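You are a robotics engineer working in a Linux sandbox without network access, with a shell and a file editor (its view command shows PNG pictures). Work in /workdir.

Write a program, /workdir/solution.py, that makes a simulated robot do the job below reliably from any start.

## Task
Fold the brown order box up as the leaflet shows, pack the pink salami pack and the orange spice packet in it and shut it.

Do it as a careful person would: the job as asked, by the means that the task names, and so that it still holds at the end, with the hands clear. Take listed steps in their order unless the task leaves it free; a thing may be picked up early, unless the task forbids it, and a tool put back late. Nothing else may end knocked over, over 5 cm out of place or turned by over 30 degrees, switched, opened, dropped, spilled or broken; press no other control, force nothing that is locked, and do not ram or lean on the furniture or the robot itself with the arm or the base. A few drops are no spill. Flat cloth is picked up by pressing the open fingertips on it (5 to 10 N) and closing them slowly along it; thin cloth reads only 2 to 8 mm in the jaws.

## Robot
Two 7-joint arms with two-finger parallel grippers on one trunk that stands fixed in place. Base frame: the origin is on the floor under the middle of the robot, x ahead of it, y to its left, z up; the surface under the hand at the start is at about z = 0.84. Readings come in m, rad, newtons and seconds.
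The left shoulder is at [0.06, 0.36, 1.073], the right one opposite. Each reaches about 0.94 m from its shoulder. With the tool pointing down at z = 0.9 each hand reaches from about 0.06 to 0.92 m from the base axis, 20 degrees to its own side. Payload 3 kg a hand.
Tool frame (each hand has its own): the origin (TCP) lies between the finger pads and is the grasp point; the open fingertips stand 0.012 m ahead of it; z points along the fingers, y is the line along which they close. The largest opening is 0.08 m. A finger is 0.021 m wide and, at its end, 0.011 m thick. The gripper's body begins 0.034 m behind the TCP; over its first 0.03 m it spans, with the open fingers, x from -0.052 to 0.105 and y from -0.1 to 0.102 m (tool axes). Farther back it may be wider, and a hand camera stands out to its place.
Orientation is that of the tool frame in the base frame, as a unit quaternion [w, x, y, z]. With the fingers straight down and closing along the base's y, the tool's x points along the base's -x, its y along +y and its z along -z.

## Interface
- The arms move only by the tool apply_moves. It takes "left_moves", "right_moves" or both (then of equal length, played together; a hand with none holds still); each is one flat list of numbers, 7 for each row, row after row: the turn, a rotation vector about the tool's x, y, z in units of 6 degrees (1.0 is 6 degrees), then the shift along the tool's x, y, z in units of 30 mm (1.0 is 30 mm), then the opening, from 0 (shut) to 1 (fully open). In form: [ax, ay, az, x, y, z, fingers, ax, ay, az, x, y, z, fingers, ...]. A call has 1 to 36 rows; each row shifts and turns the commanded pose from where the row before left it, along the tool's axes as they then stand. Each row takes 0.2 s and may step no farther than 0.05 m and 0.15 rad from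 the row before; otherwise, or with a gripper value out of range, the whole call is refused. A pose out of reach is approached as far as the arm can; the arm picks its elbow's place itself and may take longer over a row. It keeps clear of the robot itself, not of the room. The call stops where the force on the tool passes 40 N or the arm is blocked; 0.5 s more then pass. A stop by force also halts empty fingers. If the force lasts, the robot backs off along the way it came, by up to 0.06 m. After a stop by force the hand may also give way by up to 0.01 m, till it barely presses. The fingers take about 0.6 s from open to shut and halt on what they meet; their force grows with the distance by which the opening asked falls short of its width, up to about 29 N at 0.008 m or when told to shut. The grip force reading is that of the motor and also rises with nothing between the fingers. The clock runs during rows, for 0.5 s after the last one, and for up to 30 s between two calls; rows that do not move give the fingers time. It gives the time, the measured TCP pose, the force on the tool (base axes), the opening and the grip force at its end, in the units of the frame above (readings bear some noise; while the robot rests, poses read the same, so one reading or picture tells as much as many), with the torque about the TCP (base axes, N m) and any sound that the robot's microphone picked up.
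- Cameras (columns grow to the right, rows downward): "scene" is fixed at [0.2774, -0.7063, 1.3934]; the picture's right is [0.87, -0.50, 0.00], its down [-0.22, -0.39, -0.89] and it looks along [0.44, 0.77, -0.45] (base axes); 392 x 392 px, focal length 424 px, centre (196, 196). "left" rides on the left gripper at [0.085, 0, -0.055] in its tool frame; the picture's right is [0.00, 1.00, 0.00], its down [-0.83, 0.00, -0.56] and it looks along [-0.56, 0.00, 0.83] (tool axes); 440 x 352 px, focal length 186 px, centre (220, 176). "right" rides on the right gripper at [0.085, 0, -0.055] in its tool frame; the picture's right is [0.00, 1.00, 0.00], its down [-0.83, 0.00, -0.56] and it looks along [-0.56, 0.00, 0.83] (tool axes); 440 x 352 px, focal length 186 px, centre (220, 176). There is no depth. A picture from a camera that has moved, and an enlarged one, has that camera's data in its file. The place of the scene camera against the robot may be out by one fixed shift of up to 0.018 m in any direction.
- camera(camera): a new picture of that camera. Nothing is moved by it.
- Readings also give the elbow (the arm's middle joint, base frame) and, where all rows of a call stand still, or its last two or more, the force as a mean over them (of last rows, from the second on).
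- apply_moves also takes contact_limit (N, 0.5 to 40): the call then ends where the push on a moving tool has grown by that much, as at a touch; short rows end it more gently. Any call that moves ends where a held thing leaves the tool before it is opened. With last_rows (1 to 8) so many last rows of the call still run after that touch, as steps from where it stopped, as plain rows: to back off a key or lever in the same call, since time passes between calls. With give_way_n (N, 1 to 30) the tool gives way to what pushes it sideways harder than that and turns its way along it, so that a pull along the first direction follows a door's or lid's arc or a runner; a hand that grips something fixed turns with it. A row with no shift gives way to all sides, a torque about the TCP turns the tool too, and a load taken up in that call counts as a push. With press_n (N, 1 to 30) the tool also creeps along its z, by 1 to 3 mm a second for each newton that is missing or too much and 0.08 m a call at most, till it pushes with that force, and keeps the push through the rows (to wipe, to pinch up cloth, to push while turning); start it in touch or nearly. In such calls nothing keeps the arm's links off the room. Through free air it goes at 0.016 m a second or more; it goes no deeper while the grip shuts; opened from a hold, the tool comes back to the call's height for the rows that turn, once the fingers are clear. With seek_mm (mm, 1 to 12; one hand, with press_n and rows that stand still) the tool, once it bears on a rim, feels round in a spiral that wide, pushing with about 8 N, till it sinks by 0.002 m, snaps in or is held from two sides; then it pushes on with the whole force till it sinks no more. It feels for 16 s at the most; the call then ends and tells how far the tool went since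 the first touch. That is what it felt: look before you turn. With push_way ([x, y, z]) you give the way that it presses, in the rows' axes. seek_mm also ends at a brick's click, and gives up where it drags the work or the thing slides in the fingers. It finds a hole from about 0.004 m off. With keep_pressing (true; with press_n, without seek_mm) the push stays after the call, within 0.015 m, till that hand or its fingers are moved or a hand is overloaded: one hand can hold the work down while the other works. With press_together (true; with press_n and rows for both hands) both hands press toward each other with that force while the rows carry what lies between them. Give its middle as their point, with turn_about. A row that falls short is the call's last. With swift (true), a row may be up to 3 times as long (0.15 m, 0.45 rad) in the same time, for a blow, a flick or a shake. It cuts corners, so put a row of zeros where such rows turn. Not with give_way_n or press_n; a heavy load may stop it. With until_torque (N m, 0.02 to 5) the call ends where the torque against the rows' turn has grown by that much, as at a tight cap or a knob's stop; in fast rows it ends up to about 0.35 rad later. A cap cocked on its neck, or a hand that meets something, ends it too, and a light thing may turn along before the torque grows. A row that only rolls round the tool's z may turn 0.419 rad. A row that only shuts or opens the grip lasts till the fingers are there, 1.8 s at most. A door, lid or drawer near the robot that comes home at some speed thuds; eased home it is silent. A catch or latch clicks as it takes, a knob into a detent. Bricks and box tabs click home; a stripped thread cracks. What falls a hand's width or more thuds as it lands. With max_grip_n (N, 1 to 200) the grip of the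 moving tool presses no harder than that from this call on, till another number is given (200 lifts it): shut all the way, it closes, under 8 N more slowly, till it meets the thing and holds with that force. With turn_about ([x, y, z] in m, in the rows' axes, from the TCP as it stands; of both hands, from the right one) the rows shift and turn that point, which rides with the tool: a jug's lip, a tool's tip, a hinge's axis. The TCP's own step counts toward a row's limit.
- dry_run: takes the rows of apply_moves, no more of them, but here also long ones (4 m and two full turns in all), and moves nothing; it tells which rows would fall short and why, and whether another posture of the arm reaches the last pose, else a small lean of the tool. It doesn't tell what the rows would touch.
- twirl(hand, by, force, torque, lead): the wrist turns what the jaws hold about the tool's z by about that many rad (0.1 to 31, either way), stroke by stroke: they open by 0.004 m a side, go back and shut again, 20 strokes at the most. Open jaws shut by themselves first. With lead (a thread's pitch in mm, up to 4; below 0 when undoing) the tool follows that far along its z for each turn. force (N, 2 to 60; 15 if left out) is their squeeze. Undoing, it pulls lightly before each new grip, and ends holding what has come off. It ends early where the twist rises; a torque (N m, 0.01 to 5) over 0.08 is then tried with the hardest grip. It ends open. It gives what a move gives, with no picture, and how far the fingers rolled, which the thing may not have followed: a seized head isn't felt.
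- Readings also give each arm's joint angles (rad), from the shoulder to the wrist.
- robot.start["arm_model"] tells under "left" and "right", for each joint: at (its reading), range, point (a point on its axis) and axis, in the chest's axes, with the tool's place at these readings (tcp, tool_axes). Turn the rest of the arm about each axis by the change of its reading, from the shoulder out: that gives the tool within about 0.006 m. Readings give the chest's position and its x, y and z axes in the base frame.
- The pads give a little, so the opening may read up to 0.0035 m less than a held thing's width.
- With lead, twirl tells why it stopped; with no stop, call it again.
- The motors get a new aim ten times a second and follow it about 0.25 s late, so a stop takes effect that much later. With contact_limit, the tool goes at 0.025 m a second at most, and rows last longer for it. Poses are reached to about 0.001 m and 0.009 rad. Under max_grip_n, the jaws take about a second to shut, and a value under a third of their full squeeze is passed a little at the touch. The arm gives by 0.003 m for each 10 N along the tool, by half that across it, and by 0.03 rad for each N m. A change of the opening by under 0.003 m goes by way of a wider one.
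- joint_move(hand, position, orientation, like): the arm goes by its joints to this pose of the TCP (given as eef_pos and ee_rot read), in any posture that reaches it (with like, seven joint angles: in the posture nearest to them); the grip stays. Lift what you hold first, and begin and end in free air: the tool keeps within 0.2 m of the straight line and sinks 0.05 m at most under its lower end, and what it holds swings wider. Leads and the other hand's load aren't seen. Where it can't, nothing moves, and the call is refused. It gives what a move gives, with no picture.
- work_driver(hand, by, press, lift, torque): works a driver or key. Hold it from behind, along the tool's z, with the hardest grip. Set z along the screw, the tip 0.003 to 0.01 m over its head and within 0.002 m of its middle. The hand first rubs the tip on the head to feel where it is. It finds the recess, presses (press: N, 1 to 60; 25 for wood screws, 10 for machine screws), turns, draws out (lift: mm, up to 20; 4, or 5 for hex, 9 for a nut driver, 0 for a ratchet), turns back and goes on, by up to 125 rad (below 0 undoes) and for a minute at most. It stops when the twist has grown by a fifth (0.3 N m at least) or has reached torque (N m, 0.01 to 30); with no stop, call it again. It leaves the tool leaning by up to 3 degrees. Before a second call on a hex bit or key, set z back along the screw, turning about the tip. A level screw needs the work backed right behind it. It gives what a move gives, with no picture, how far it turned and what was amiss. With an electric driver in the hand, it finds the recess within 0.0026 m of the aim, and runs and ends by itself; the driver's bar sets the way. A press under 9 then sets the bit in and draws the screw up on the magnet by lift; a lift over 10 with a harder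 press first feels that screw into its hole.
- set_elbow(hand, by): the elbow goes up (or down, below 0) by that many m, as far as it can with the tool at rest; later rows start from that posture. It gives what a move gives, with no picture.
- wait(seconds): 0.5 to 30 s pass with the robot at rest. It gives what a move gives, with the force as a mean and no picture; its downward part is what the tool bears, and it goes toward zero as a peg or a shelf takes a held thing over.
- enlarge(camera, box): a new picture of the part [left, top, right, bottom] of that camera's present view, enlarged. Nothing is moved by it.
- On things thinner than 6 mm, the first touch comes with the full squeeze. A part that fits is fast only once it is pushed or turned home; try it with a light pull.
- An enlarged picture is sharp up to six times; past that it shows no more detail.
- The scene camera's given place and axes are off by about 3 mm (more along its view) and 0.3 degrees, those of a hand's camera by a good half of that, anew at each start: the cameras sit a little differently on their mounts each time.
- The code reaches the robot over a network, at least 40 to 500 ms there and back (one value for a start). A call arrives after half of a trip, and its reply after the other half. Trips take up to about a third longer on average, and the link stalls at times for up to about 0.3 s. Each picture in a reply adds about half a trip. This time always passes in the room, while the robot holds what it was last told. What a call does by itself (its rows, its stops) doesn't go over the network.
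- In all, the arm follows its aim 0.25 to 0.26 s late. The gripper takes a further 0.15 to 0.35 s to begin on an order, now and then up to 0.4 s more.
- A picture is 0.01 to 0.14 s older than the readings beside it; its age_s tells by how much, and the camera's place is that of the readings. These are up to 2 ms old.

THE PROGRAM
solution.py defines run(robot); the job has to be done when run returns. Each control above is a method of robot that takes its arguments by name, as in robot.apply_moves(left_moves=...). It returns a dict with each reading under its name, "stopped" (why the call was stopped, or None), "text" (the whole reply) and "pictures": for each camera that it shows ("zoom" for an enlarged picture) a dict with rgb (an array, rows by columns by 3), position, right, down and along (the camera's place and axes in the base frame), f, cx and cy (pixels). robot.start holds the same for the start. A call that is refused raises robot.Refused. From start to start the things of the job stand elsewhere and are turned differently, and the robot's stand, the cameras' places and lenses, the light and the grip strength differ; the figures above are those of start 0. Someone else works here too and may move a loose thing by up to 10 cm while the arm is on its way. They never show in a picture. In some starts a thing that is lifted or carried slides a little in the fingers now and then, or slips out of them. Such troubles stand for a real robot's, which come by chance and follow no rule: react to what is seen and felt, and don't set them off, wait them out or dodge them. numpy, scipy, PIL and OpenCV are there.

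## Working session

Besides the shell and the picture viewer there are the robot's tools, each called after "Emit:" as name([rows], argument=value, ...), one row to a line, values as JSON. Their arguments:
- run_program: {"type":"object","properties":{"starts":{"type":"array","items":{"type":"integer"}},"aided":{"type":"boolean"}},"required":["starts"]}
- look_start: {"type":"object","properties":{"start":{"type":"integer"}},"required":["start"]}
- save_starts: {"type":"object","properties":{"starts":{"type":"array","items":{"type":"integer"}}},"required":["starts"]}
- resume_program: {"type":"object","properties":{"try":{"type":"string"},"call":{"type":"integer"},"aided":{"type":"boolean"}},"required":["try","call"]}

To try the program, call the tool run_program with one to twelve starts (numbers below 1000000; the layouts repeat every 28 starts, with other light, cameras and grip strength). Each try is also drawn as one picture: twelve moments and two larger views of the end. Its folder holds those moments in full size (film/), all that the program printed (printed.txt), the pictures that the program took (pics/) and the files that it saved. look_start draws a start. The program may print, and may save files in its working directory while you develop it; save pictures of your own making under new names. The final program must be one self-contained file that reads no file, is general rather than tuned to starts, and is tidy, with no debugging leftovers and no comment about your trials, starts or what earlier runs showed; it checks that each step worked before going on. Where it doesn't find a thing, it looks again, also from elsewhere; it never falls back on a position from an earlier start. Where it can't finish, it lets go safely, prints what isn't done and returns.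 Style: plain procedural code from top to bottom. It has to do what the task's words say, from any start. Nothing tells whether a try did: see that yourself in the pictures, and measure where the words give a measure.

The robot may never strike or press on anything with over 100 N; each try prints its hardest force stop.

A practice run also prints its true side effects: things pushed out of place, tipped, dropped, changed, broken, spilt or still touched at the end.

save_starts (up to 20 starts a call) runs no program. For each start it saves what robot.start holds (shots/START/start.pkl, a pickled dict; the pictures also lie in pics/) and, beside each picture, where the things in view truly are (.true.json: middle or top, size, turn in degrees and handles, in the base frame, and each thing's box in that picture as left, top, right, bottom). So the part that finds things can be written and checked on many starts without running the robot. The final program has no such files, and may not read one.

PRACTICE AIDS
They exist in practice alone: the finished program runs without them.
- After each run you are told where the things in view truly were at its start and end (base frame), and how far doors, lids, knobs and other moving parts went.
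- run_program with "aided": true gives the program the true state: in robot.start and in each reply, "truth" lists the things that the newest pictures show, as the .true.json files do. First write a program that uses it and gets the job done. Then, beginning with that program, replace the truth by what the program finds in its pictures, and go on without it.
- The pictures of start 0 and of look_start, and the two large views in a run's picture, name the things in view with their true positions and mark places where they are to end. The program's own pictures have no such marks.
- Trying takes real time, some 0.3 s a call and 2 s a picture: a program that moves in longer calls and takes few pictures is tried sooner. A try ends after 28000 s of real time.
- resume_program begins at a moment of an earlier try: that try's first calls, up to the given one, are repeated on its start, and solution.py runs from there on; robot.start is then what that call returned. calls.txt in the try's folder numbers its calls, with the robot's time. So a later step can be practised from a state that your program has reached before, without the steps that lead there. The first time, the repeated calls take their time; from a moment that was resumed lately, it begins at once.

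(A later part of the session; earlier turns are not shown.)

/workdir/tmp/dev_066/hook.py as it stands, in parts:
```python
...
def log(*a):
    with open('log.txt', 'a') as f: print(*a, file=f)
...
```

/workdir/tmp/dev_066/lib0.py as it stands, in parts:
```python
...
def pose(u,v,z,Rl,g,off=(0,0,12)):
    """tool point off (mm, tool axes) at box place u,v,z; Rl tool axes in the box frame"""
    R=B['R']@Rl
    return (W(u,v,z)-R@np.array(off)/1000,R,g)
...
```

View /workdir/runs/066_start23/film.png

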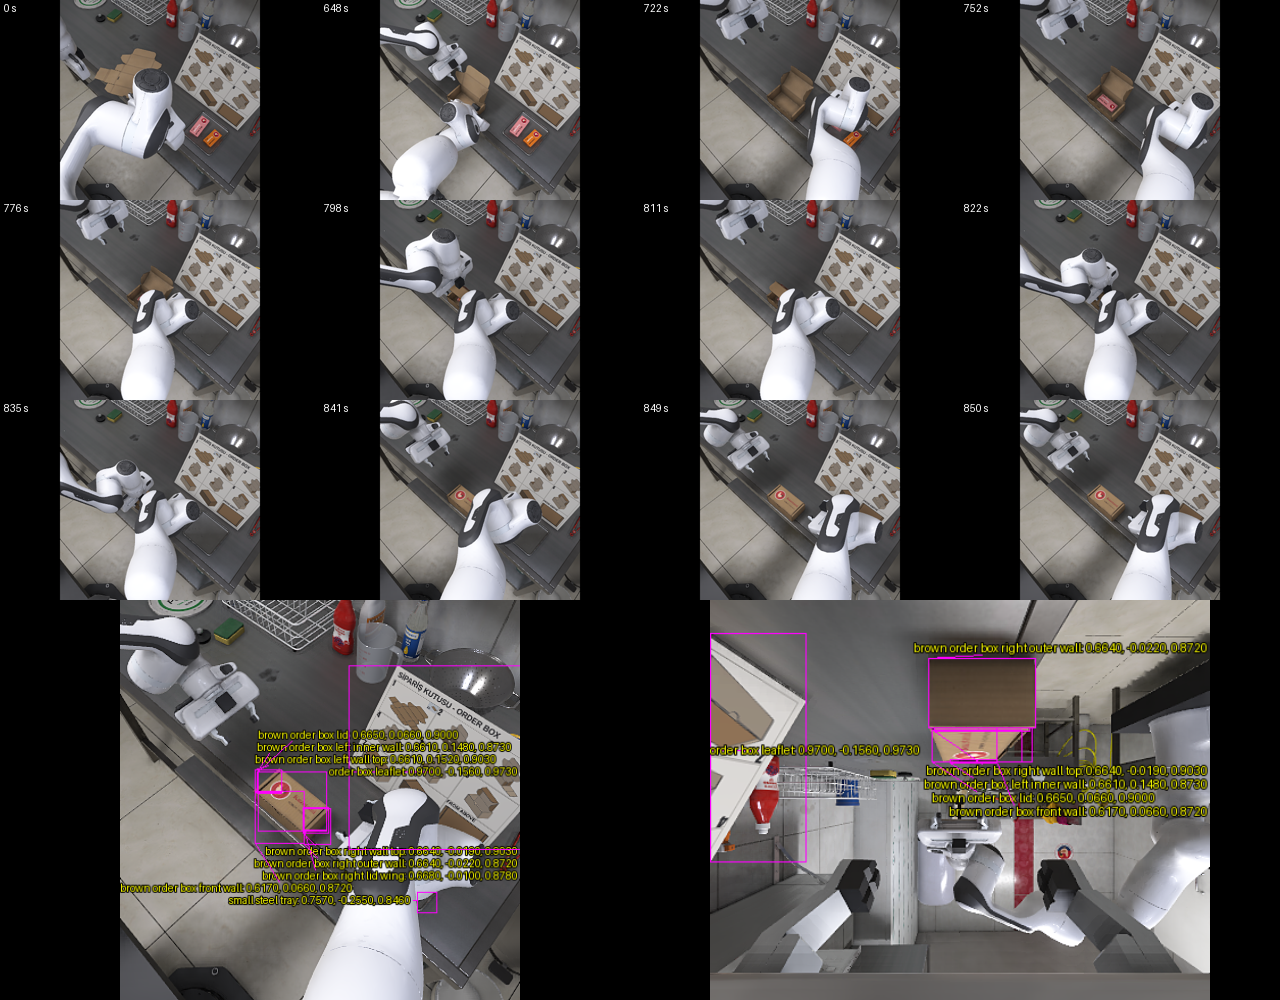

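```bash
cd /workdir; cat > dev/lid.sh <<'E'
# lid.sh RUN START PATTERN : filtered log from bring_lid_over on
awk '/== bring_lid/{f=1} f{print}' runs/$(printf %03d $1)_start$2/log.txt | sed -E 's/the force on the tool passed its limit/FORCE/; s/\(the readings are from after the stop\)//; s/; the commanded pose.*//; s/ \| (salami|spice).*t[0-9.None]+ ?//; s/ cov[0-9.]+ mis/ m/; s/ [LR]W=(8[89]|9[0-9]|100)//g; s/guide_tuck_in/g/; s/press_lid_down/p/; s/push_lid_over/o/; s/ [0-9.]+s \|\|/ ||/; s/ +\|/ |/g' | grep -E "$3" | cut -c1-170
E
for s in 17 4 16 26 5 13; do echo "### $s"; sh dev/lid.sh 66 $s " g:|FIT|p:14(09|10|15)" | head -$([ $s = 5 -o $s = 13 ] && echo 9 || echo 16) | tail -n +2; done; for s in 2 9; do echo "### $s"; sh dev/lid.sh 66 $s "." | head -15 | tail -10; done
```

```text
### 17
 FIT28 lr 608,126,-88.8 FW=87 BW=88 L=26 TF=59 m0.33 || err 1.3,-1.6,0.2 BW+3 L-4 RW+7
 749 g:1395 L -23,16,169.2 F0,-1,-1 w80.0 | FW=87 BW=85 L=30 TF=56 | box -2,-1,-0
 751 g:1396 L -22,11,96.9 F0,-2,2 w80.0 | FW=87 BW=83 L=49 TF=109 | box -2,-1,-0
 753 g:1398 L -22,4,74.2 F-2,-1,1 w80.0 | FW=87 BW=83 L=65 TF=105 | box -2,-0,-0
 755 p:1409 L -21,-16,78.7 F-1,1,1 w80.0 | FW=87 BW=85 L=61 TF=84 | box -2,-0,-0
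 757 p:1410 L -22,-23,65.5 F-0,-0,6 w80.0 | FW=87 BW=86 L=83 TF=57 | box -2,0,-0
 765 p:1415 L -22,-28,125.8 F0,0,-0 w50.0 | FW=91 BW=91 L=46 TF=61 | box -2,1,-0
 FIT29 lr 609,129,-89.2 FW=93 BW=92 L=44 TF=63 m0.21 || err 0.7,0.5,-0.2 L-3 RW+7
 FIT30 lr 611,128,-89.3 FW=92 BW=95 L=42 TF=62 m0.32 || err 3.1,-1.1,-0.3 BW+3 L-4 RW+7
 803 g:1395 L -23,-25,129.2 F0,0,1 w79.9 | FW=91 L=46 TF=61 | box -1,-3,0
 805 g:1396 L -24,12,97.1 F1,-3,1 w79.9 | FW=91 L=52 TF=111 | box -2,-2,0
 807 g:1398 L -24,4,72.6 F0,-2,1 w79.9 | FW=91 L=69 TF=106 | box -2,-2,0
 809 p:1409 L -24,-15,78.0 F-0,0,-0 w79.9 | FW=91 L=70 TF=100 | box -2,-2,0
 811 p:1410 L -24,-22,64.1 F1,1,4 w79.9 | FW=91 L=88 TF=90 | box -2,-2,0
 819 p:1415 L -24,-26,121.0 F1,0,0 w50.6 | FW=91 L=94 TF=86 | box -2,-1,0
### 4
 FIT29 lr 590,180,-93.1 FW=87 BW=84 L=29 TF=57 m0.23 || err 0.8,-0.1,-0.1 
 776 g:1395 L -21,23,168.5 F-0,0,0 w80.1 | FW=87 BW=82 L=31 TF=56 | box -0,-1,0
 778 g:1396 L -22,12,96.1 F-2,-2,1 w80.1 | FW=87 BW=82 L=52 TF=108 | box -0,-0,0
 780 g:1398 L -22,5,73.5 F-1,-2,1 w80.1 | FW=87 BW=82 L=68 TF=104 | box -0,-0,0
 782 p:1409 L -21,-15,78.9 F-1,-1,0 w80.1 | FW=87 BW=83 L=64 TF=82 | box -0,-0,0
 784 p:1410 L -21,-21,64.6 F-1,-2,7 w79.6 | FW=87 BW=84 L=86 TF=50 | box -0,-0,0
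 792 p:1415 L -21,-26,129.2 F0,0,-0 w49.4 | FW=91 BW=89 L=47 TF=60 | box -0,2,0
 FIT30 lr 592,179,-93.8 FW=92 BW=91 L=45 TF=61 m0.14 || err 0.5,-1.5,0.2 RW+3
 FIT31 lr 592,180,-93.8 FW=92 BW=90 L=46 TF=59 m0.19 || err 1.0,-0.2,0.2 RW+3
 834 g:1395 L -22,-22,131.1 F0,-0,0 w79.7 | FW=91 L=47 TF=60 | box -0,-1,-0
 836 g:1396 L -22,11,95.4 F-1,-3,2 w80.2 | FW=91 L=55 TF=105 | box -1,-1,-0
 838 g:1398 L -23,3,71.3 F-1,-2,0 w79.8 | FW=91 L=71 TF=100 | box -1,-0,-0
 840 p:1409 L -23,-16,77.4 F-0,-0,-0 w79.4 | FW=91 L=71 TF=98 | box -1,-0,-0
 842 p:1410 L -23,-23,63.3 F-2,1,3 w79.7 | FW=88 L=91 TF=87 | box -1,-0,-0
 850 p:1415 L -23,-27,120.7 F-1,-0,-0 w49.9 | FW=91 L=93 TF=86 | box -1,0,-0
### 16
 FIT27 lr 614,129,-92.4 FW=87 BW=84 L=28 TF=57 m0.27 || err 0.5,-0.8,-0.4 
 748 g:1395 L -19,21,171.4 F1,-1,1 w79.9 | FW=87 BW=82 L=30 TF=56 | box -1,-1,0
 750 g:1396 L -20,11,97.8 F0,-2,2 w79.9 | FW=87 BW=82 L=50 TF=106 | box -1,0,0
 752 g:1398 L -21,2,73.5 F2,-2,1 w79.9 | FW=87 BW=82 L=66 TF=102 | box -1,0,0
 754 p:1409 L -21,-17,79.3 F-1,1,1 w79.9 | FW=87 BW=84 L=62 TF=82 | box -1,0,0
 756 p:1410 L -20,-23,65.2 F-1,-0,4 w79.9 | FW=87 BW=86 L=84 TF=56 | box -1,0,0
 764 p:1415 L -21,-27,124.3 F0,-0,0 w50.3 | FW=91 BW=91 L=47 TF=59 | box -1,2,-1
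 FIT28 lr 616,130,-93.2 FW=91 BW=92 L=45 TF=60 m0.22 || 
 FIT29 lr 618,130,-93.2 FW=90 BW=94 L=43 TF=59 m0.23 || err 2.7,-0.4,-0.2 L-3
 802 g:1395 L -23,-27,130.8 F-0,1,-0 w80.1 | FW=91 L=47 TF=59 | box -0,-3,0
 804 g:1396 L -22,10,95.9 F-1,-4,1 w80.1 | FW=91 L=58 TF=107 | box -0,-2,0
 806 g:1398 L -22,3,72.6 F1,-3,1 w80.1 | FW=91 L=74 TF=101 | box -1,-2,0
 808 p:1409 L -23,-16,77.6 F-1,-0,0 w80.1 | FW=91 L=74 TF=97 | box -1,-2,0
 810 p:1410 L -22,-23,63.4 F0,2,4 w80.1 | FW=91 L=91 TF=88 | box -1,-2,0
 818 p:1415 L -23,-30,121.0 F-0,1,0 w50.3 | FW=91 L=94 TF=86 | box -1,-1,0
### 26
 FIT29 lr 578,183,-89.3 FW=87 BW=87 L=24 TF=60 m0.36 || err 2.1,-1.4,-0.3 BW+3 L-4
 767 g:1395 L -21,23,172.6 F1,-1,1 w79.6 | FW=88 BW=84 L=27 TF=58 | box -2,-2,0
 769 g:1396 L -22,12,96.8 F0,-3,2 w80.0 | FW=88 BW=84 L=50 TF=111 | box -2,-2,0
 771 g:1398 L -22,4,73.1 F-1,-2,2 w80.0 | FW=88 BW=84 L=66 TF=107 | box -2,-1,0
 773 p:1409 L -21,-16,78.0 F0,-0,2 w80.0 | FW=88 BW=84 L=62 TF=86 | box -2,-1,0
 775 p:1410 L -22,-24,64.3 F-1,-0,6 w80.0 | FW=88 BW=86 L=84 TF=56 | box -2,-1,0
 783 p:1415 L -22,-29,128.2 F0,-1,-0 w49.5 | FW=91 BW=91 L=46 TF=64 | box -2,0,0
 FIT30 lr 579,186,-89.7 FW=92 BW=92 L=44 TF=65 m0.20 || err 2.0,-1.5,0.3 
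 FIT31 lr 580,188,-89.7 FW=90 BW=94 L=43 TF=64 m0.35 || err 3.7,0.4,0.3 L-3
 821 g:1395 L -23,-22,127.9 F-0,-1,-0 w79.3 | FW=91 L=46 TF=63 | box -0,-3,1
 823 g:1396 L -23,12,96.1 F2,-5,2 w80.2 | FW=91 L=60 TF=115 | box -0,-3,-0
 825 g:1398 L -24,4,73.7 F1,-4,2 w80.2 | FW=91 L=75 TF=108 | box -0,-3,-0
 827 p:1409 L -24,-17,78.3 F0,0,1 w79.6 | FW=91 L=76 TF=98 | box -0,-3,-0
 829 p:1410 L -24,-23,64.1 F-1,1,3 w79.7 | FW=91 L=89 TF=90 | box -1,-3,-0
 837 p:1415 L -24,-29,119.5 F1,-1,-1 w50.4 | FW=91 L=94 TF=86 | box -1,-2,-0
### 5
 FIT29 lr 593,182,-92.1 FW=89 BW=85 L=31 TF=57 LW=81 m0.34 || err 2.1,-0.7,-0.1 LW-11
 786 g:1395 L -22,18,165.6 F-1,-0,-1 w79.9 | FW=90 BW=83 L=33 TF=56 | box -1,-2,0
 788 g:1396 L -20,12,95.7 F1,-2,1 w79.9 | FW=90 BW=83 L=51 TF=110 | box -1,-1,0
 790 g:1398 L -22,4,71.3 F-1,-2,0 w79.9 | FW=90 BW=83 L=68 TF=106 | box -1,-1,0
 792 p:1409 L -22,-15,76.8 F1,-0,-1 w79.9 | FW=90 BW=83 L=67 TF=98 | box -1,-1,0
 794 p:1410 L -21,-22,63.8 F-1,1,4 w79.9 | FW=83 BW=84 L=87 TF=88 | box -1,-1,0
 802 p:1415 L -21,-27,121.4 F0,-0,0 w50.3 | FW=91 BW=89 L=94 TF=86 | box -1,1,0
 FIT30 lr 594,182,-92.8 FW=92 BW=89 L=87 TF=89 LW=81 m0.20 || L-6
### 13
 FIT40 lr 579,181,-88.7 FW=87 BW=85 L=30 TF=58 m0.26 || err 1.3,0.3,0.3 
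 978 g:1395 L -22,16,166.8 F-1,-1,0 w80.1 | FW=87 BW=84 L=32 TF=57 | box 0,-1,-0
 980 g:1396 L -22,11,96.5 F2,-3,2 w79.8 | FW=87 BW=83 L=51 TF=108 | box 0,-0,-0
 982 g:1398 L -21,5,73.1 F-1,-3,2 w79.8 | FW=87 BW=83 L=68 TF=106 | box 0,-0,-0
 984 p:1409 L -21,-16,78.6 F0,1,-0 w79.9 | FW=87 BW=83 L=68 TF=96 | box 0,-0,-0
 986 p:1410 L -21,-22,63.5 F0,-0,4 w80.0 | FW=87 BW=84 L=89 TF=88 | box 0,0,-0
 994 p:1415 L -22,-27,120.7 F-0,1,0 w50.3 | FW=91 BW=89 L=94 TF=86 | box 0,0,-0
 FIT41 lr 579,182,-89.0 FW=92 BW=89 L=88 TF=90 m0.25 || L-6
### 2
 743 hold_wall_top:1345 R 88,-7,81.2 F-1,1,1 w55.7 | FW=88 BW=83 L=-39 TF=46 | box -1,1,-0
 745 hold_wall_top:1346 R 87,-6,67.0 F-0,0,0 w55.7 | FW=88 BW=83 L=-39 TF=46 | box -1,1,-0
 747 bear_down:499 R 87,-5,63.9 F1,-5,24 w55.7 | FW=88 BW=83 L=-39 TF=46 | box -1,1,-0
 749 o:1370 L -22,90,214.5 F-1,0,0 w80.0 | FW=88 BW=83 L=-39 TF=46 | box -1,1,-0
 751 o:1371 L -22,91,143.8 F0,-1,0 w80.0 | FW=88 BW=83 L=-39 TF=46 | box -1,1,1
 753 o:1373 L -22,3,171.6 F1,0,1 w80.0 | FW=88 BW=83 L=-2 TF=60 | box -1,1,1
 755 o:1373 L -23,-67,139.2 F-1,-0,1 w80.0 | FW=88 BW=84 L=34 TF=68 | box -1,1,1
 757 o:1373 L -23,-71,135.1 F-1,0,1 w80.0 | FW=88 BW=84 L=35 TF=72 | box -2,2,-0pped in row 4 (right hand): FORCE at 40 N  (forearm on the other arm)
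 759 o:1373 L -23,-71,135.5 F-0,-1,1 w80.0 | FW=88 BW=84 L=35 TF=72 | box -2,2,-0pped in row 1 (left hand): the arm was blocked (forearm on the other arm)
PRINT bring_lid_over: the left hand was stopped: stopped in row 1 (left hand): the arm was blocked (forearm on the other arm)
### 9
 711 hold_wall_top:1345 R 87,-7,80.6 F1,-0,1 w55.5 | FW=88 BW=82 L=-38 TF=45 | box -1,-1,0
 713 hold_wall_top:1346 R 88,-7,67.8 F0,-1,1 w55.5 | FW=88 BW=82 L=-38 TF=45 | box -1,-1,0
 715 bear_down:499 R 87,-7,63.7 F2,-4,24 w55.5 | FW=88 BW=82 L=-38 TF=45 | box -1,-1,0
 717 o:1370 L -22,92,213.1 F1,1,-1 w80.0 | FW=88 BW=82 L=-38 TF=45 | box -1,-1,0
 719 o:1371 L -22,92,144.2 F-1,-0,0 w80.0 | FW=88 BW=82 L=-38 TF=45 | box -1,-1,0
 721 o:1373 L -23,4,171.1 F0,0,1 w80.0 | FW=88 BW=82 TF=59 | box -1,-1,0
 723 o:1373 L -22,-67,138.5 F1,-1,2 w80.0 | FW=88 BW=83 L=36 TF=69 | box -1,-1,0
 725 o:1373 L -23,-79,124.2 F1,0,1 w79.9 | FW=88 BW=83 L=44 TF=74 | box -2,-0,0pped in row 6 (right hand): FORCE at 43 N  (forearm on the other arm)
PRINT bring_lid_over: the left hand was stopped: stopped in row 6 (right hand): FORCE at 43 N  (forearm on the other arm)
 727 ease_off:504 L -22,-78,124.2 F-1,-0,2 w79.9 | FW=88 BW=83 L=44 TF=74 | box -2,0,0
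```

```bash
cd /workdir; wc -l dev/p*.py; cat dev/p1_model.py dev/p2_vision.py
```

```text
  196 dev/p1_model.py
  199 dev/p2_vision.py
  275 dev/p3_motion.py
  515 dev/p4_steps.py
  291 dev/p5_lid.py
 1476 total
"""Fold the order box, pack the salami and the spice packet in it, and shut it.

Lengths are in mm, angles in degrees, forces in N. The box frame has its origin on the counter
under the middle of the box's base; u runs to the right, v toward the lid and z up. A hand pose
is (place, axes, opening) in the robot's base frame.
"""
import re
from contextlib import suppress

import cv2
import numpy as np
from scipy.spatial.transform import Rotation

LEFT, RIGHT = -1, 1
BOTH = (LEFT, RIGHT)
NAME = {LEFT: 'left', RIGHT: 'right'}
SHOULDER = {LEFT: np.array([60., 360.]), RIGHT: np.array([60., -360.])}
SHOULDER_HEIGHT = 1073.
CAMERA_PLACE = np.array([85., 0., -55.])
UP = np.array([0., 0., 1.])
CARD = 3.0
NARROW = 4      # the opening of fingers that push as one
FLANK = 13      # how far their outer faces then are from the middle
PACKETS = {'salami pack': (110, 48), 'spice packet': (85, 46)}
PACKET_TOP = 21

# For pushing the flat blank, places in the plane are complex numbers.
BLANK_MIDDLE, BLANK_RADIUS = 50j, 120.      # of the blank's friction on the counter
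PUSH_EDGES, PUSH_WAYS = np.array([(side * u + v * 1j, side * du + dv * 1j) for side in BOTH for u, v, du, dv in (
    (40, 251, 0, -1), (72, 215, -1, 0), (128, 160, -1, 0), (108, 179, -0.33, -0.94), (127.5, -72, -1, 0),
    (65, -107.5, 0, 1), (216, -24, -1, 0), (216, 24, -1, 0), (198, 42, 0, -1), (198, -42, 0, 1),
    (160, 44, 0, -1), (160, -44, 0, 1))]).T
PUSH_LENGTHS = np.array([0, 6, 12, 20, 30, 45, 60, 80, 100, 125, 150])

state = {}      # the box's place and crease angles, and the errors of the cameras' mounts
scene = {}      # the counter, the tray and the leaflet
reading = {}    # the robot's newest readings
aim = {}        # the pose that each hand was last told to take
sounds = []     # all that the microphone has heard
done = set()    # the parts of the job that have been checked


class Failed(Exception):
    """A step did not have the effect that it should."""


def require(condition, trouble):
    if not condition:
        raise Failed(trouble)


# ---------------------------------------------------------------- geometry

def cos(angle):
    return np.cos(np.radians(angle))


def sin(angle):
    return np.sin(np.radians(angle))


def unit(angle):
    return np.exp(1j * np.radians(angle))


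def bearing(vector):
    return np.degrees(np.arctan2(vector[1], vector[0]))


def turned(spin):
    """The rotation matrix of a rotation vector."""
    return cv2.Rodrigues(np.radians(np.array(spin, float)))[0]


def rot_x(angle):
    return turned([angle, 0, 0])


def rot_y(angle):
    return turned([0, angle, 0])


def rot_z(angle):
    return turned([0, 0, angle])


def spin_between(axes, other_axes):
    return Rotation.from_matrix(axes.T @ other_axes).as_rotvec(degrees=True)


def tool(azimuth, lean=0):
    """Tool axes with the fingers down and the camera toward `azimuth`, leaning toward the camera."""
    return rot_z(azimuth) @ np.diag([1., -1., -1.]) @ rot_y(-lean)


def box_origin():
    return np.array([state['x'], state['y'], scene['height']])


def to_box(point):
    return (point - box_origin()) @ rot_z(state['yaw'])


def put(point, axes, opening=NARROW, spot=(0, 0, 12)):
    """The pose that brings `spot` of the tool (the fingertips) to `point` of the box frame."""
    frame = rot_z(state['yaw'])
    return box_origin() + frame @ point - frame @ axes @ spot, frame @ axes, opening


def backed_off(pose, distance, rise=0):
    place, axes, opening = pose
    return place - distance * axes[:, 2] + rise * UP, axes, opening


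def shifted(hand, shift):
    """The hand's present aim, shifted along the box's axes."""
    place, axes, opening = aim[hand]
    return place + rot_z(state['yaw']) @ shift, axes, opening


# ---------------------------------------------------------------- the box

def mirrored(half):
    return half + [(-u, v) for u, v in half[::-1]]


def make_panels():
    """For each panel of the blank: its parent, a point and the axis of its crease, and its outline."""
    ear = [(85, 49.5), (124, 49.5), (127.5, 53), (127.5, 88.5), (102, 103.5), (85, 104.5)]
    wing = [(77, 109), (90, 112), (100, 117), (110, 125), (120, 136), (128, 147), (128, 172), (77, 190)]
    tuck = [(72, 197), (72, 229), (70.3, 237.4), (65.6, 244.6), (58.4, 249.3), (50, 251)]
    inner = [(156.1, 44), (216, 41.5), (216, 10), (219, 9), (219, -9), (216, -10), (216, -41.5), (156.1, -44)]
    panels = {
        'base': (None, (0, 0), (0, 0), mirrored([(88.3, -46.4), (88.3, 46.4)])),
        'front wall': ('base', (0, -46.4), (-1, 0), mirrored([(85, -46.4), (85, -107.5), (12, -107.5), (7, -100)])),
        'back wall': ('base', (0, 46.4), (1, 0), mirrored([(85, 46.4), (85, 107.3)])),
        'lid': ('back wall', (0, 107.3), (1, 0), mirrored([(77, 107.3), (77, 197)])),
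        'tuck': ('lid', (0, 197), (1, 0), mirrored(tuck))}
    for side in BOTH:
        for name, parent, crease, outline in (
                ('front ear', 'front wall', 84.9, [(u, -v) for u, v in ear]),
                ('back ear', 'back wall', 84.9, ear),
                ('wing', 'lid', 77, wing),
                ('outer wall', 'base', 88.3, [(88.3, 48), (149.3, 48), (149.3, -48), (88.3, -48)]),
                ('wall top', ('outer wall', side), 149.3, [(149.3, 48), (156.1, 44), (156.1, -44), (149.3, -48)]),
                ('inner wall', ('wall top', side), 156.1, inner)):
            panels[name, side] = (parent, (side * crease, 0), (0, -side), [(side * u, v) for u, v in outline])
    return panels


def make_rim():
    """Points along all panels' outlines: their panel's number, their place and the outline's direction."""
    numbers, places, directions = [], [], []
    for number, (_, _, _, outline) in enumerate(PANELS.values()):
        corners = np.c_[outline, np.zeros(len(outline))]
        for start, end in zip(corners, np.roll(corners, -1, 0)):
            length = np.linalg.norm(end - start)
            for along in np.arange(2.5, length - 2, 4):
                numbers.append(number)
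                places.append(start + (end - start) * along / length)
                directions.append((end - start) / length)
    return np.array(numbers), np.array(places), np.array(directions)


PANELS = make_panels()
CREASES = [name for name in PANELS if name != 'base']
RIM_PANEL, RIM_PLACE, RIM_DIRECTION = make_rim()


def panel_frames(guess):
    """For each panel the rotation and the shift that take points of the flat blank into the base frame."""
    frames = {'base': (rot_z(guess['yaw']), np.array([guess['x'], guess['y'], scene['height']]))}
    for name in CREASES:
        parent, crease, axis, _ = PANELS[name]
        axes, origin = frames[parent]
        fold = turned(guess[name] * np.array([*axis, 0]))
        pivot = np.array([*crease, CARD / 2])
        frames[name] = (axes @ fold, origin + axes @ (pivot - fold @ pivot))
    return frames


def card_point(name, u, v):
    """Where a point of a panel now is, in the box frame."""
    axes, origin = panel_frames(state)[name]
    return to_box(origin + axes @ [u, v, CARD / 2])


def lid_elevation():
    """The angle at which the lid rises from straight back: 90 when upright, 180 when shut."""
    return state['back wall'] + state['lid']


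def lid_hinge(back_wall):
    return np.array([0, 46.4 + 61 * cos(back_wall), 1.5 + 61 * sin(back_wall)])


# ---------------------------------------------------------------- pictures

def colour_shares(rgb):
    """The shares of red, green and blue in each pixel, with the picture's colour cast taken out."""
    pixels = cv2.GaussianBlur(rgb.astype(np.float32), (0, 0), 0.6) + 2
    shares = pixels / pixels.sum(2, keepdims=True)
    grey = np.full(3, 1 / 3)
    for limit in (0.07, 0.03):
        grey = np.median(shares[np.abs(shares - grey).max(2) < limit], axis=0)
    pixels /= 3 * grey.astype(np.float32)
    return pixels, pixels / pixels.sum(2, keepdims=True)


def closed(mask):
    return cv2.morphologyEx(mask.astype(np.uint8), cv2.MORPH_CLOSE, np.ones((5, 5), np.uint8))


def make_view(picture, hand):
    """A picture with its camera's data, and its masks of the card and of the two packets."""
    pixels, shares = colour_shares(picture['rgb'])
    red, green, blue = np.moveaxis(shares, 2, 0)
    warmth = red - blue
    hue = (green - blue) / np.maximum(warmth, 1e-3)
    tint = pixels[..., 0] - pixels[..., 2]
    brown = (warmth > 0.085) & (warmth < 0.36) & (hue > 0.3) & (hue < 0.85)
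    orange = (((warmth > 0.36) & (tint > 45)) | ((warmth > 0.22) & (tint > 115))) & (hue > 0.2) & (hue < 0.8)
    pink = (pixels[..., 0] - pixels[..., 1] > 33) & (red - green < 0.25) & (hue < 0.15)
    return {'hand': hand, 'place': np.array(picture['position']) * 1000,
            'axes': np.array([picture['right'], picture['down'], picture['along']]).T,
            'focal': picture['f'], 'centre': np.array([picture['cx'], picture['cy']]) - 0.5,
            'tint': tint, 'salami pack': closed(pink), 'spice packet': closed(orange),
            'card': brown & (1 - cv2.dilate(closed(orange), np.ones((5, 5), np.uint8)))}


def camera_frame(view, guess):
    error = [guess['mount', view['hand'], k] for k in range(6)]
    return view['place'] + view['axes'] @ error[:3], view['axes'] @ turned(error[3:])


def project(view, points, guess):
    place, axes = camera_frame(view, guess)
    local = (points - place) @ axes
    return view['centre'] + view['focal'] * local[..., :2] / np.maximum(local[..., 2:], 20)


def unproject(view, pixels, height):
    """The places of pixels on the level plane `height` above the counter."""
    place, axes = camera_frame(view, state)
    rays = np.c_[(pixels - view['centre']) / view['focal'], np.ones(len(pixels))] @ axes.T
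    return place + rays * (scene['height'] + height - place[2]) / np.minimum(rays[:, 2:], -0.05)


def sample(image, pixels):
    pixels = pixels.astype(np.float32)
    return cv2.remap(image, pixels[..., 0], pixels[..., 1], cv2.INTER_LINEAR, borderMode=cv2.BORDER_REPLICATE)


def blobs(mask, least=30):
    """The pixels of each patch of a mask, the largest patch first."""
    count, labels, stats, _ = cv2.connectedComponentsWithStats(mask)
    order = sorted(range(1, count), key=lambda k: -stats[k, cv2.CC_STAT_AREA])
    return [np.argwhere(labels == k)[:, ::-1] for k in order if stats[k, cv2.CC_STAT_AREA] >= least]


def silhouette(view, guess):
    """The mask that the box would give in a view."""
    mask = np.zeros_like(view['card'])
    for name, (axes, origin) in panel_frames(guess).items():
        outline = PANELS[name][3]
        for face in (0, CARD):
            corners = project(view, np.c_[outline, np.full(len(outline), face)] @ axes.T + origin, guess)
            cv2.fillPoly(mask, [np.round(corners * 8).astype(np.int32)], 1, shift=3)
    return mask


def mismatch(views, guess):
    """The pixels in which the pictures differ from the guessed box, as a share of the box's."""
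    masks = [silhouette(view, guess) for view in views]
    wrong = sum(np.count_nonzero(mask != view['card']) for mask, view in zip(masks, views))
    return wrong / max(1, sum(np.count_nonzero(view['card']) for view in views))


def covered(views):
    """The share of the box's silhouette in which the pictures do show card."""
    masks = [silhouette(view, state) for view in views]
    shown = sum(np.count_nonzero(mask & view['card']) for mask, view in zip(masks, views))
    return shown / max(1, sum(np.count_nonzero(mask) for mask in masks))


def rim_points(guess, chosen, places):
    axes, origins = (np.array(part)[RIM_PANEL[chosen]] for part in zip(*panel_frames(guess).values()))
    return np.einsum('nij,nj->ni', axes, places) + origins


def match_edges(view, reach):
    """Pair points on the silhouette's border with the card's nearest edge in the picture."""
    chosen = np.tile(np.arange(len(RIM_PANEL)), 2)
    lower, upper, ahead = (project(view, rim_points(state, chosen, RIM_PLACE[chosen] + step), state)
                           for step in (0, CARD * UP, RIM_DIRECTION[chosen]))
    normal = (ahead - lower)[:, ::-1] * [1, -1] * np.repeat([[1], [-1]], len(RIM_PANEL), 0)
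    normal /= np.linalg.norm(normal, axis=1, keepdims=True) + 1e-9
    on_top = np.sum((upper - lower) * normal, axis=1) > 0
    pixel = np.where(on_top[:, None], upper, lower)
    places = RIM_PLACE[chosen] + np.outer(on_top, CARD * UP)

    beyond = pixel[:, None] + normal[:, None] * np.array([[2], [3.5], [5]])
    in_sight = np.all((pixel > 4) & (pixel < np.array(view['card'].shape[::-1]) - 5), axis=1)
    border = in_sight & ~sample(silhouette(view, state), beyond).any(1)

    steps = np.arange(-reach - 2, reach + 2.1, 0.5)
    card = sample(view['card'], pixel[:, None] + normal[:, None] * steps[:, None]) > 0
    ends = card[:, 1:-4] & card[:, 2:-3] & ~card[:, 3:-2] & ~card[:, 5:]
    offset = steps[2:-3][np.argmin(np.where(ends, np.abs(steps[2:-3]), np.inf), axis=1)]

    steps = np.arange(-2.5, 2.6, 0.5)
    tint = sample(view['tint'], pixel[:, None] + normal[:, None] * (offset[:, None] + steps)[..., None])
    fall = np.maximum(-np.diff(tint), 0) ** 2 + 1e-9
    offset = offset + fall @ (steps[1:] - 0.25) / fall.sum(1)
    keep = border & ends.any(1)
    return chosen[keep], places[keep], normal[keep], (pixel + normal * offset[:, None])[keep]


def edge_errors(views, matches, guess):
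    return np.concatenate([
        np.sum((project(view, rim_points(guess, chosen, places), guess) - seen) * normal, axis=1) + guess['blur']
        for view, (chosen, places, normal, seen) in zip(views, matches)])


def fit_edges(views, spreads, reaches=(16, 12, 8, 5, 4, 3, 2, 2)):
    """Move the entries of the state that `spreads` names till the box's outline lies on the edges seen."""
    keys, spread = list(spreads), np.array(list(spreads.values()), float)
    start = np.array([state[key] for key in keys])
    for reach in reaches:
        matches = [match_edges(view, reach) for view in views]
        errors = edge_errors(views, matches, state)
        require(len(errors) > 40, 'the box is not in sight')
        slopes = np.array([edge_errors(views, matches, {**state, key: state[key] + 0.05}) - errors
                           for key in keys]).T / 0.05
        now = np.array([state[key] for key in keys])
        change = np.zeros(len(keys))
        for _ in range(4):
            weighted = slopes.T / (1 + ((errors + slopes @ change) / (0.25 * reach)) ** 2) ** 2
            change = np.linalg.solve(weighted @ slopes + np.diag(spread ** -2),
                                     (start - now) * spread ** -2 - weighted @ errors)
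        state.update(zip(keys, now + change))


def search_place(views, turns):
    """Find the box anew, wherever the largest patch of card is."""
    patches = blobs(views[0]['card'], 500)
    require(patches, 'the box is not in sight')
    middle = unproject(views[0], patches[0], 10).mean(0)
    guesses = [dict(state)]
    for turn in turns:
        guess = {**state, 'x': middle[0], 'y': middle[1], 'yaw': state['yaw'] + turn}
        for _ in range(3):
            pixels = np.argwhere(silhouette(views[0], guess))[:, ::-1]
            if len(pixels):
                shift = middle - unproject(views[0], pixels, 10).mean(0)
                guess.update(x=guess['x'] + shift[0], y=guess['y'] + shift[1])
        guesses.append(guess)
    state.update(min(guesses, key=lambda guess: mismatch(views, guess)))


def search_folds(views):
    """Try other angles of the back wall, lid and tuck, each with and without taking the next panel along."""
    for creases in 2 * [('back wall',), ('back wall', 'lid'), ('lid',), ('lid', 'tuck'), ('tuck',)]:
        def bent(change):
            return {**state, **{name: state[name] + sign * change for name, sign in zip(creases, (1, -1))}}

        state.update(bent(min(range(-32, 33, 4), key=lambda change: mismatch(views, bent(change)) + 6e-4 * abs(change))))


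def fit_box(views, expected):
    """Measure the box's place and folds; `expected` holds the angles that the last step should have left."""
    before = {name: state[name] for name in expected}
    state.update(expected)
    if covered(views) < 0.75:
        search_place(views, range(-30, 31, 6))
    for name, angle in expected.items():
        angles = np.arange(min(angle, before[name]) - 12, max(angle, before[name]) + 13, 4)
        state[name] = min(angles, key=lambda a: mismatch(views, {**state, name: a}) + 5e-5 * abs(a - angle))
    if state['back wall'] > 30:
        search_folds(views)
    loose = [name for name in CREASES if state[name] != 0 and name not in done]
    fit_edges(views, {'x': 20, 'y': 20, 'yaw': 10, **dict.fromkeys(loose, 4)})
    require(covered(views) > 0.6, 'the box does not look as it should')


def find_packet(view, name, length, width):
    """The middle of a packet's top and the bearing of its long side, or None."""
    for pixels in blobs(view[name]):
        points = unproject(view, pixels, PACKET_TOP)[:, :2].astype(np.float32)
        middle, sides, angle = cv2.minAreaRect(points)
        filled = cv2.contourArea(cv2.convexHull(points)) > 0.8 * sides[0] * sides[1]
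        near = np.linalg.norm(middle - view['place'][:2]) < 400
        if near and filled and abs(max(sides) - length) < 14 and abs(min(sides) - width) < 16:
            return np.array(middle), angle + 90 * (sides[1] > sides[0])
    return None
```

```bash
cd /workdir; cat dev/p3_motion.py
```

```text
# ---------------------------------------------------------------- moving the hands

def note(reply):
    """Keep a reply's readings and sounds."""
    for hand in BOTH:
        name = NAME[hand]
        if name + '_eef_pos' in reply:
            w, x, y, z = reply[name + '_ee_rot']
            reading[hand] = {'place': np.array(reply[name + '_eef_pos']) * 1000,
                             'axes': Rotation.from_quat([x, y, z, w]).as_matrix(),
                             'opening': reply[name + '_gripper_width'] * 1000,
                             'joints': reply.get(name + '_joint angles'),
                             'force': np.array(reply.get(name + '_mean force', reply[name + '_ft_force']))}
    sounds.extend(line for line in reply['text'].split('\n') if line.startswith('heard'))
    return reply


def resync(hand):
    """Take the hand's aim from its readings; under load the arm stands short of its aim."""
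    now = reading[hand]
    give = now['force'] * [0.15, 0.15, 0.4] if np.linalg.norm(now['force']) > 3 else 0
    aim[hand] = (now['place'] - give, now['axes'], aim[hand][2])


def move(robot, hand, *poses, step=30, swing=7, slack=12, again=True, **options):
    """Take a hand through poses, in straight rows of at most `step` mm and `swing` degrees.

    With a contact limit among the options, it tells whether the hand touched something.
    After a mere jolt it goes on once, more slowly.
    """
    rows, goals = [], []
    for number, (place, axes, opening) in enumerate(poses):
        start, start_axes, _ = aim[hand]
        spin = spin_between(start_axes, axes)
        count = int(np.ceil(max(1, np.linalg.norm(place - start) / step, np.linalg.norm(spin) / swing)))
        for k in range(count):
            shift = (place - start) / count @ start_axes @ turned(spin * k / count)
            rows.append([*spin / count / 6, *shift / 30, opening / 80])
            goals.append(number)
        aim[hand] = (place, axes, opening)
    for first in range(0, len(rows), 36):
        numbers = [float(number) for row in rows[first:first + 36] for number in row]
        reply = note(robot.apply_moves(**{NAME[hand] + '_moves': numbers}, **options))
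        if reply['stopped']:
            break
    miss = np.linalg.norm(reading[hand]['place'] - aim[hand][0])
    short = 'out of reach' in reply['text']
    if reply['stopped'] or short:
        resync(hand)
    elif 'press_n' in options:
        axes = aim[hand][1]
        resync(hand)
        aim[hand] = (aim[hand][0], axes, aim[hand][2])
    if reply['stopped'] and 'contact_limit' in options:
        return True
    jolt = re.search(r'row (\d+).* limit at 4[01] N', reply['stopped'] or '')
    if jolt and again:
        rest = poses[goals[first + int(jolt[1]) - 1]:]
        return move(robot, hand, *rest, step=step / 2, swing=swing, slack=slack, again=False, **options)
    require(not reply['stopped'], f"the {NAME[hand]} hand was stopped: {reply['stopped']}")
    require(not short or miss < slack, f'the {NAME[hand]} hand cannot reach its place')
    return False


def sink_to(robot, hand, pose):
    """Come down to a pose just over the counter, in steps that take out what the arm misses it by."""
    for _ in range(4):
        resync(hand)
        above = reading[hand]['place'][2] - pose[0][2]
        if above < 0.45:
            break
        move(robot, hand, backed_off(pose, 0, 0.3 * above - 0.2))


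def swing_to(robot, hand, pose, posture):
    """Go to a pose by the joints, in the arm's posture that is nearest to the given one."""
    x, y, z, w = Rotation.from_matrix(pose[1]).as_quat().tolist()
    note(robot.joint_move(hand=NAME[hand], position=(pose[0] / 1000).tolist(), orientation=[w, x, y, z], like=posture))
    resync(hand)


def grip(robot, hand, opening, **options):
    move(robot, hand, (*aim[hand][:2], opening), **options)


def push(robot, hand, force, way, *poses, **options):
    """Run through poses, or stand, while pushing steadily along `way` of the box frame."""
    way = (rot_z(state['yaw']) @ way @ aim[hand][1]).tolist()
    move(robot, hand, *(poses or [aim[hand]] * 8), press_n=force, push_way=way, **options)


def push_till_felt(robot, hand, force, way, **options):
    for _ in range(4):
        push(robot, hand, force, way, **options)
        if -reading[hand]['force'] @ rot_z(state['yaw']) @ way > 0.6 * force:
            return
    raise Failed(f'the {NAME[hand]} hand did not meet the card')


def bear_down(robot, hand, force):
    """Press down, and keep pressing while the other hand works."""
    push_till_felt(robot, hand, force, -UP, keep_pressing=True)


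def ease_off(robot, hand):
    resync(hand)
    move(robot, hand, (reading[hand]['place'], *aim[hand][1:]))


def pinch(robot, hand, what):
    grip(robot, hand, 0, max_grip_n=200)
    require(0.8 < reading[hand]['opening'] < 6, f'the {NAME[hand]} hand did not get hold of the {what}')


def carry(robot, hand, goal):
    """Slide the box, which the hand holds, to a goal (x, y, yaw) on the counter."""
    place, axes, opening = aim[hand]
    point, axes = to_box(place), rot_z(-state['yaw']) @ axes
    state.update(zip(('x', 'y', 'yaw'), goal))
    move(robot, hand, put(point, axes, opening, (0, 0, 0)), step=10, swing=3.5)


# ---------------------------------------------------------------- looking

def view_pose(target, azimuth, distance, height):
    """The pose whose camera has `target` in the clear part of its picture, from that side and height."""
    eye = target + [distance * cos(azimuth), distance * sin(azimuth), height]
    axes = tool(azimuth, bearing([height, distance]) - 20)
    return eye - axes @ CAMERA_PLACE, axes, 80


def go_near(robot, hand, pose):
    """Take a free hand to a high pose, or as near to it as the arm reaches with ease, in a plain posture."""
    place, axes, opening = pose
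    across, aside, along = (place - [*SHOULDER[hand], SHOULDER_HEIGHT]) @ axes - [0, 0, 210]
    too_far = max(0, np.hypot(np.hypot(across, aside) - 88, along) - 660)
    inward = axes @ [across, aside, along] / np.linalg.norm([across, aside, along]) * [1, 1, 0]
    resync(hand)
    move(robot, hand, (place - too_far * inward, axes, opening), step=45, swing=8, slack=60)
    joints = reading[hand]['joints']
    if abs(joints[0]) > 0.6 or abs(joints[2]) > 1.5 or joints[5] < 0.3:
        with suppress(robot.Refused):
            swing_to(robot, hand, aim[hand], [0, 0.2, 0.3 * hand, joints[3], 0, 1.2, 0])


def take_view(robot, hand, pose=None):
    if pose is not None:
        go_near(robot, hand, pose)
    return make_view(note(robot.camera(camera=NAME[hand]))['pictures'][NAME[hand]], hand)


def watch_pose(hand, height=320):
    """Where a hand waits, high on its own side of the box, with the whole box in sight."""
    return view_pose(put([0, 20, 60], np.eye(3), spot=(0, 0, 0))[0], state['yaw'] + 90 - 90 * hand, 280, height)


def park(robot, hand):
    """Take a hand out of the other one's way, to before its own shoulder."""
    go_near(robot, hand, (np.array([*SHOULDER[hand] * [1, 1.45] + [370, 0], scene['height'] + 300]), tool(180), 80))


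def look(robot, hands, expected=None, height=320):
    """Withdraw the given hands and measure the box with their cameras."""
    fit_box([take_view(robot, hand, watch_pose(hand, height)) for hand in hands], expected or {})


def blank_middle():
    return put([0, BLANK_MIDDLE.imag, 0], np.eye(3), spot=(0, 0, 0))[0]


def look_at_blank(robot):
    views = [take_view(robot, LEFT, view_pose(blank_middle(), 180 + scene['bearing'], 150, 380))]
    search_place(views, range(-60, 61, 6))
    fit_box(views, {})


def find_blank(robot):
    """Find the flat blank: from where the hands stand, else from above several places."""
    tries = [(LEFT, None), (RIGHT, None)]
    tries += [(LEFT, view_pose(np.array([x, y, scene['height']]), 180, 150, 400))
              for x, y in ((650, 250), (650, 0), (600, 500), (350, 650))]
    for hand, pose in tries:
        try:
            views = [take_view(robot, hand, pose)]
            search_place(views, range(-180, 180, 8))
            fit_edges(views, {'x': 30, 'y': 30, 'yaw': 10})
            if covered(views) > 0.85:
                return
        except Failed:
            continue
    raise Failed('the flat box was not found')


def search_packet(robot, name):
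    """Find a packet from above: where it was last seen, else about the right of the box."""
    places = [scene[name]] if name in scene else []
    places += [box_origin()[:2] + rot_z(scene['bearing'])[:2, :2] @ shift
               for shift in ((0, -380), (0, -520), (0, -220), (0, -80))]
    for place in places:
        view = take_view(robot, RIGHT, view_pose(np.array([*place, scene['height']]), 200, 60, 320))
        found = find_packet(view, name, *PACKETS[name])
        if found:
            scene[name] = found[0]
            return found
    raise Failed(f'the {name} was not found')


def feel_counter_top(robot):
    axes = rot_z(-state['yaw']) @ tool(180)
    move(robot, LEFT, put([-30, 0, 60], axes), put([-30, 0, 15], axes), step=45)
    push_till_felt(robot, LEFT, 6, -UP)
    scene['height'] = reading[LEFT]['place'][2] - 12 - CARD
    move(robot, LEFT, shifted(LEFT, [0, 0, 100]))


def feel_counter_edge(robot, hand, target):
    """Where the counter's edge crosses the line from the robot to a place on the counter."""
    way = np.array([*target, 0]) / np.linalg.norm(target)
    axes = tool(bearing(-way))
    start = way * max(440, np.linalg.norm(target) - 260) + (scene['height'] + 12) * UP
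    move(robot, hand, (start + 110 * UP, axes, NARROW), (start + 15 * UP, axes, NARROW), step=45)
    require(not move(robot, hand, (start - 10 * UP, axes, NARROW), contact_limit=8), 'the counter is too near')
    require(move(robot, hand, (start - 10 * UP + 220 * way, axes, NARROW), contact_limit=8), 'the counter is too far')
    push_till_felt(robot, hand, 5, way @ rot_z(state['yaw']))
    touch = reading[hand]['place'] + 8 * way
    move(robot, hand, (touch - 30 * way, axes, NARROW), (touch - 30 * way + 200 * UP, axes, NARROW), step=45)
    return touch[:2]


def find_leaflet(robot, tray):
    """The near left corner of the leaflet, which stands behind the tray and is known by its brown drawings."""
    frame = rot_z(scene['bearing'])
    view = take_view(robot, RIGHT, view_pose(np.array([*tray, scene['height']]) + frame @ [90, 30, 0], 180, 170, 330))
    box_mask = cv2.dilate(silhouette(view, state), np.ones((11, 11), np.uint8))
    drawings = [unproject(view, pixels, 0) @ frame for pixels in blobs(view['card'] & ~box_mask, 150)]
    low = [p for p in drawings if 230 < p[:, 0].min() - scene['edge'] < 340 and p[:, 1].max() < scene['tray'][1] + 330]
    if not low:
        return np.array([scene['edge'] + 240, scene['tray'][1] + 300])
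    leftmost = max(low, key=lambda p: p[:, 1].max())
    return np.array([leftmost[:, 0].min() - 35, leftmost[:, 1].max() + 25])


def survey(robot):
    """Find the blank, the packets on their tray, the counter's top and edge, and the leaflet."""
    find_blank(robot)
    for name, size in PACKETS.items():
        found = find_packet(take_view(robot, RIGHT), name, *size)
        scene[name] = found[0] if found else search_packet(robot, name)[0]
    tray = np.mean([scene[name] for name in PACKETS], axis=0)
    park(robot, RIGHT)
    look_at_blank(robot)
    feel_counter_top(robot)
    left = feel_counter_edge(robot, LEFT, 0.8 * box_origin()[:2] + 0.2 * tray)
    park(robot, LEFT)
    right = feel_counter_edge(robot, RIGHT, tray)
    scene['bearing'] = bearing(left - right) - 90
    frame = rot_z(scene['bearing'])[:2, :2]
    scene['edge'], scene['tray'] = left @ frame[:, 0], tray @ frame
    scene['leaflet'] = find_leaflet(robot, tray)
    park(robot, RIGHT)


def calibrate(robot):
    """Measure how the cameras sit on the hands, from views of the flat blank from several sides."""
    views = []
    for hand, distance, azimuths in ((RIGHT, 230, (215, 255, 295)), (LEFT, 150, (225, 160, 95))):
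        park(robot, -hand)
        for azimuth in azimuths:
            views.append(take_view(robot, hand, view_pose(blank_middle(), azimuth + scene['bearing'], distance, 330)))
    go_near(robot, LEFT, watch_pose(LEFT))
    mounts = {('mount', hand, k): 2.5 if k < 3 else 0.3 for hand in BOTH for k in range(6)}
    fit_edges(views, {'x': 20, 'y': 20, 'yaw': 10, 'blur': 1, **mounts})
    require(covered(views) > 0.8, 'the flat box does not look as it should')
```

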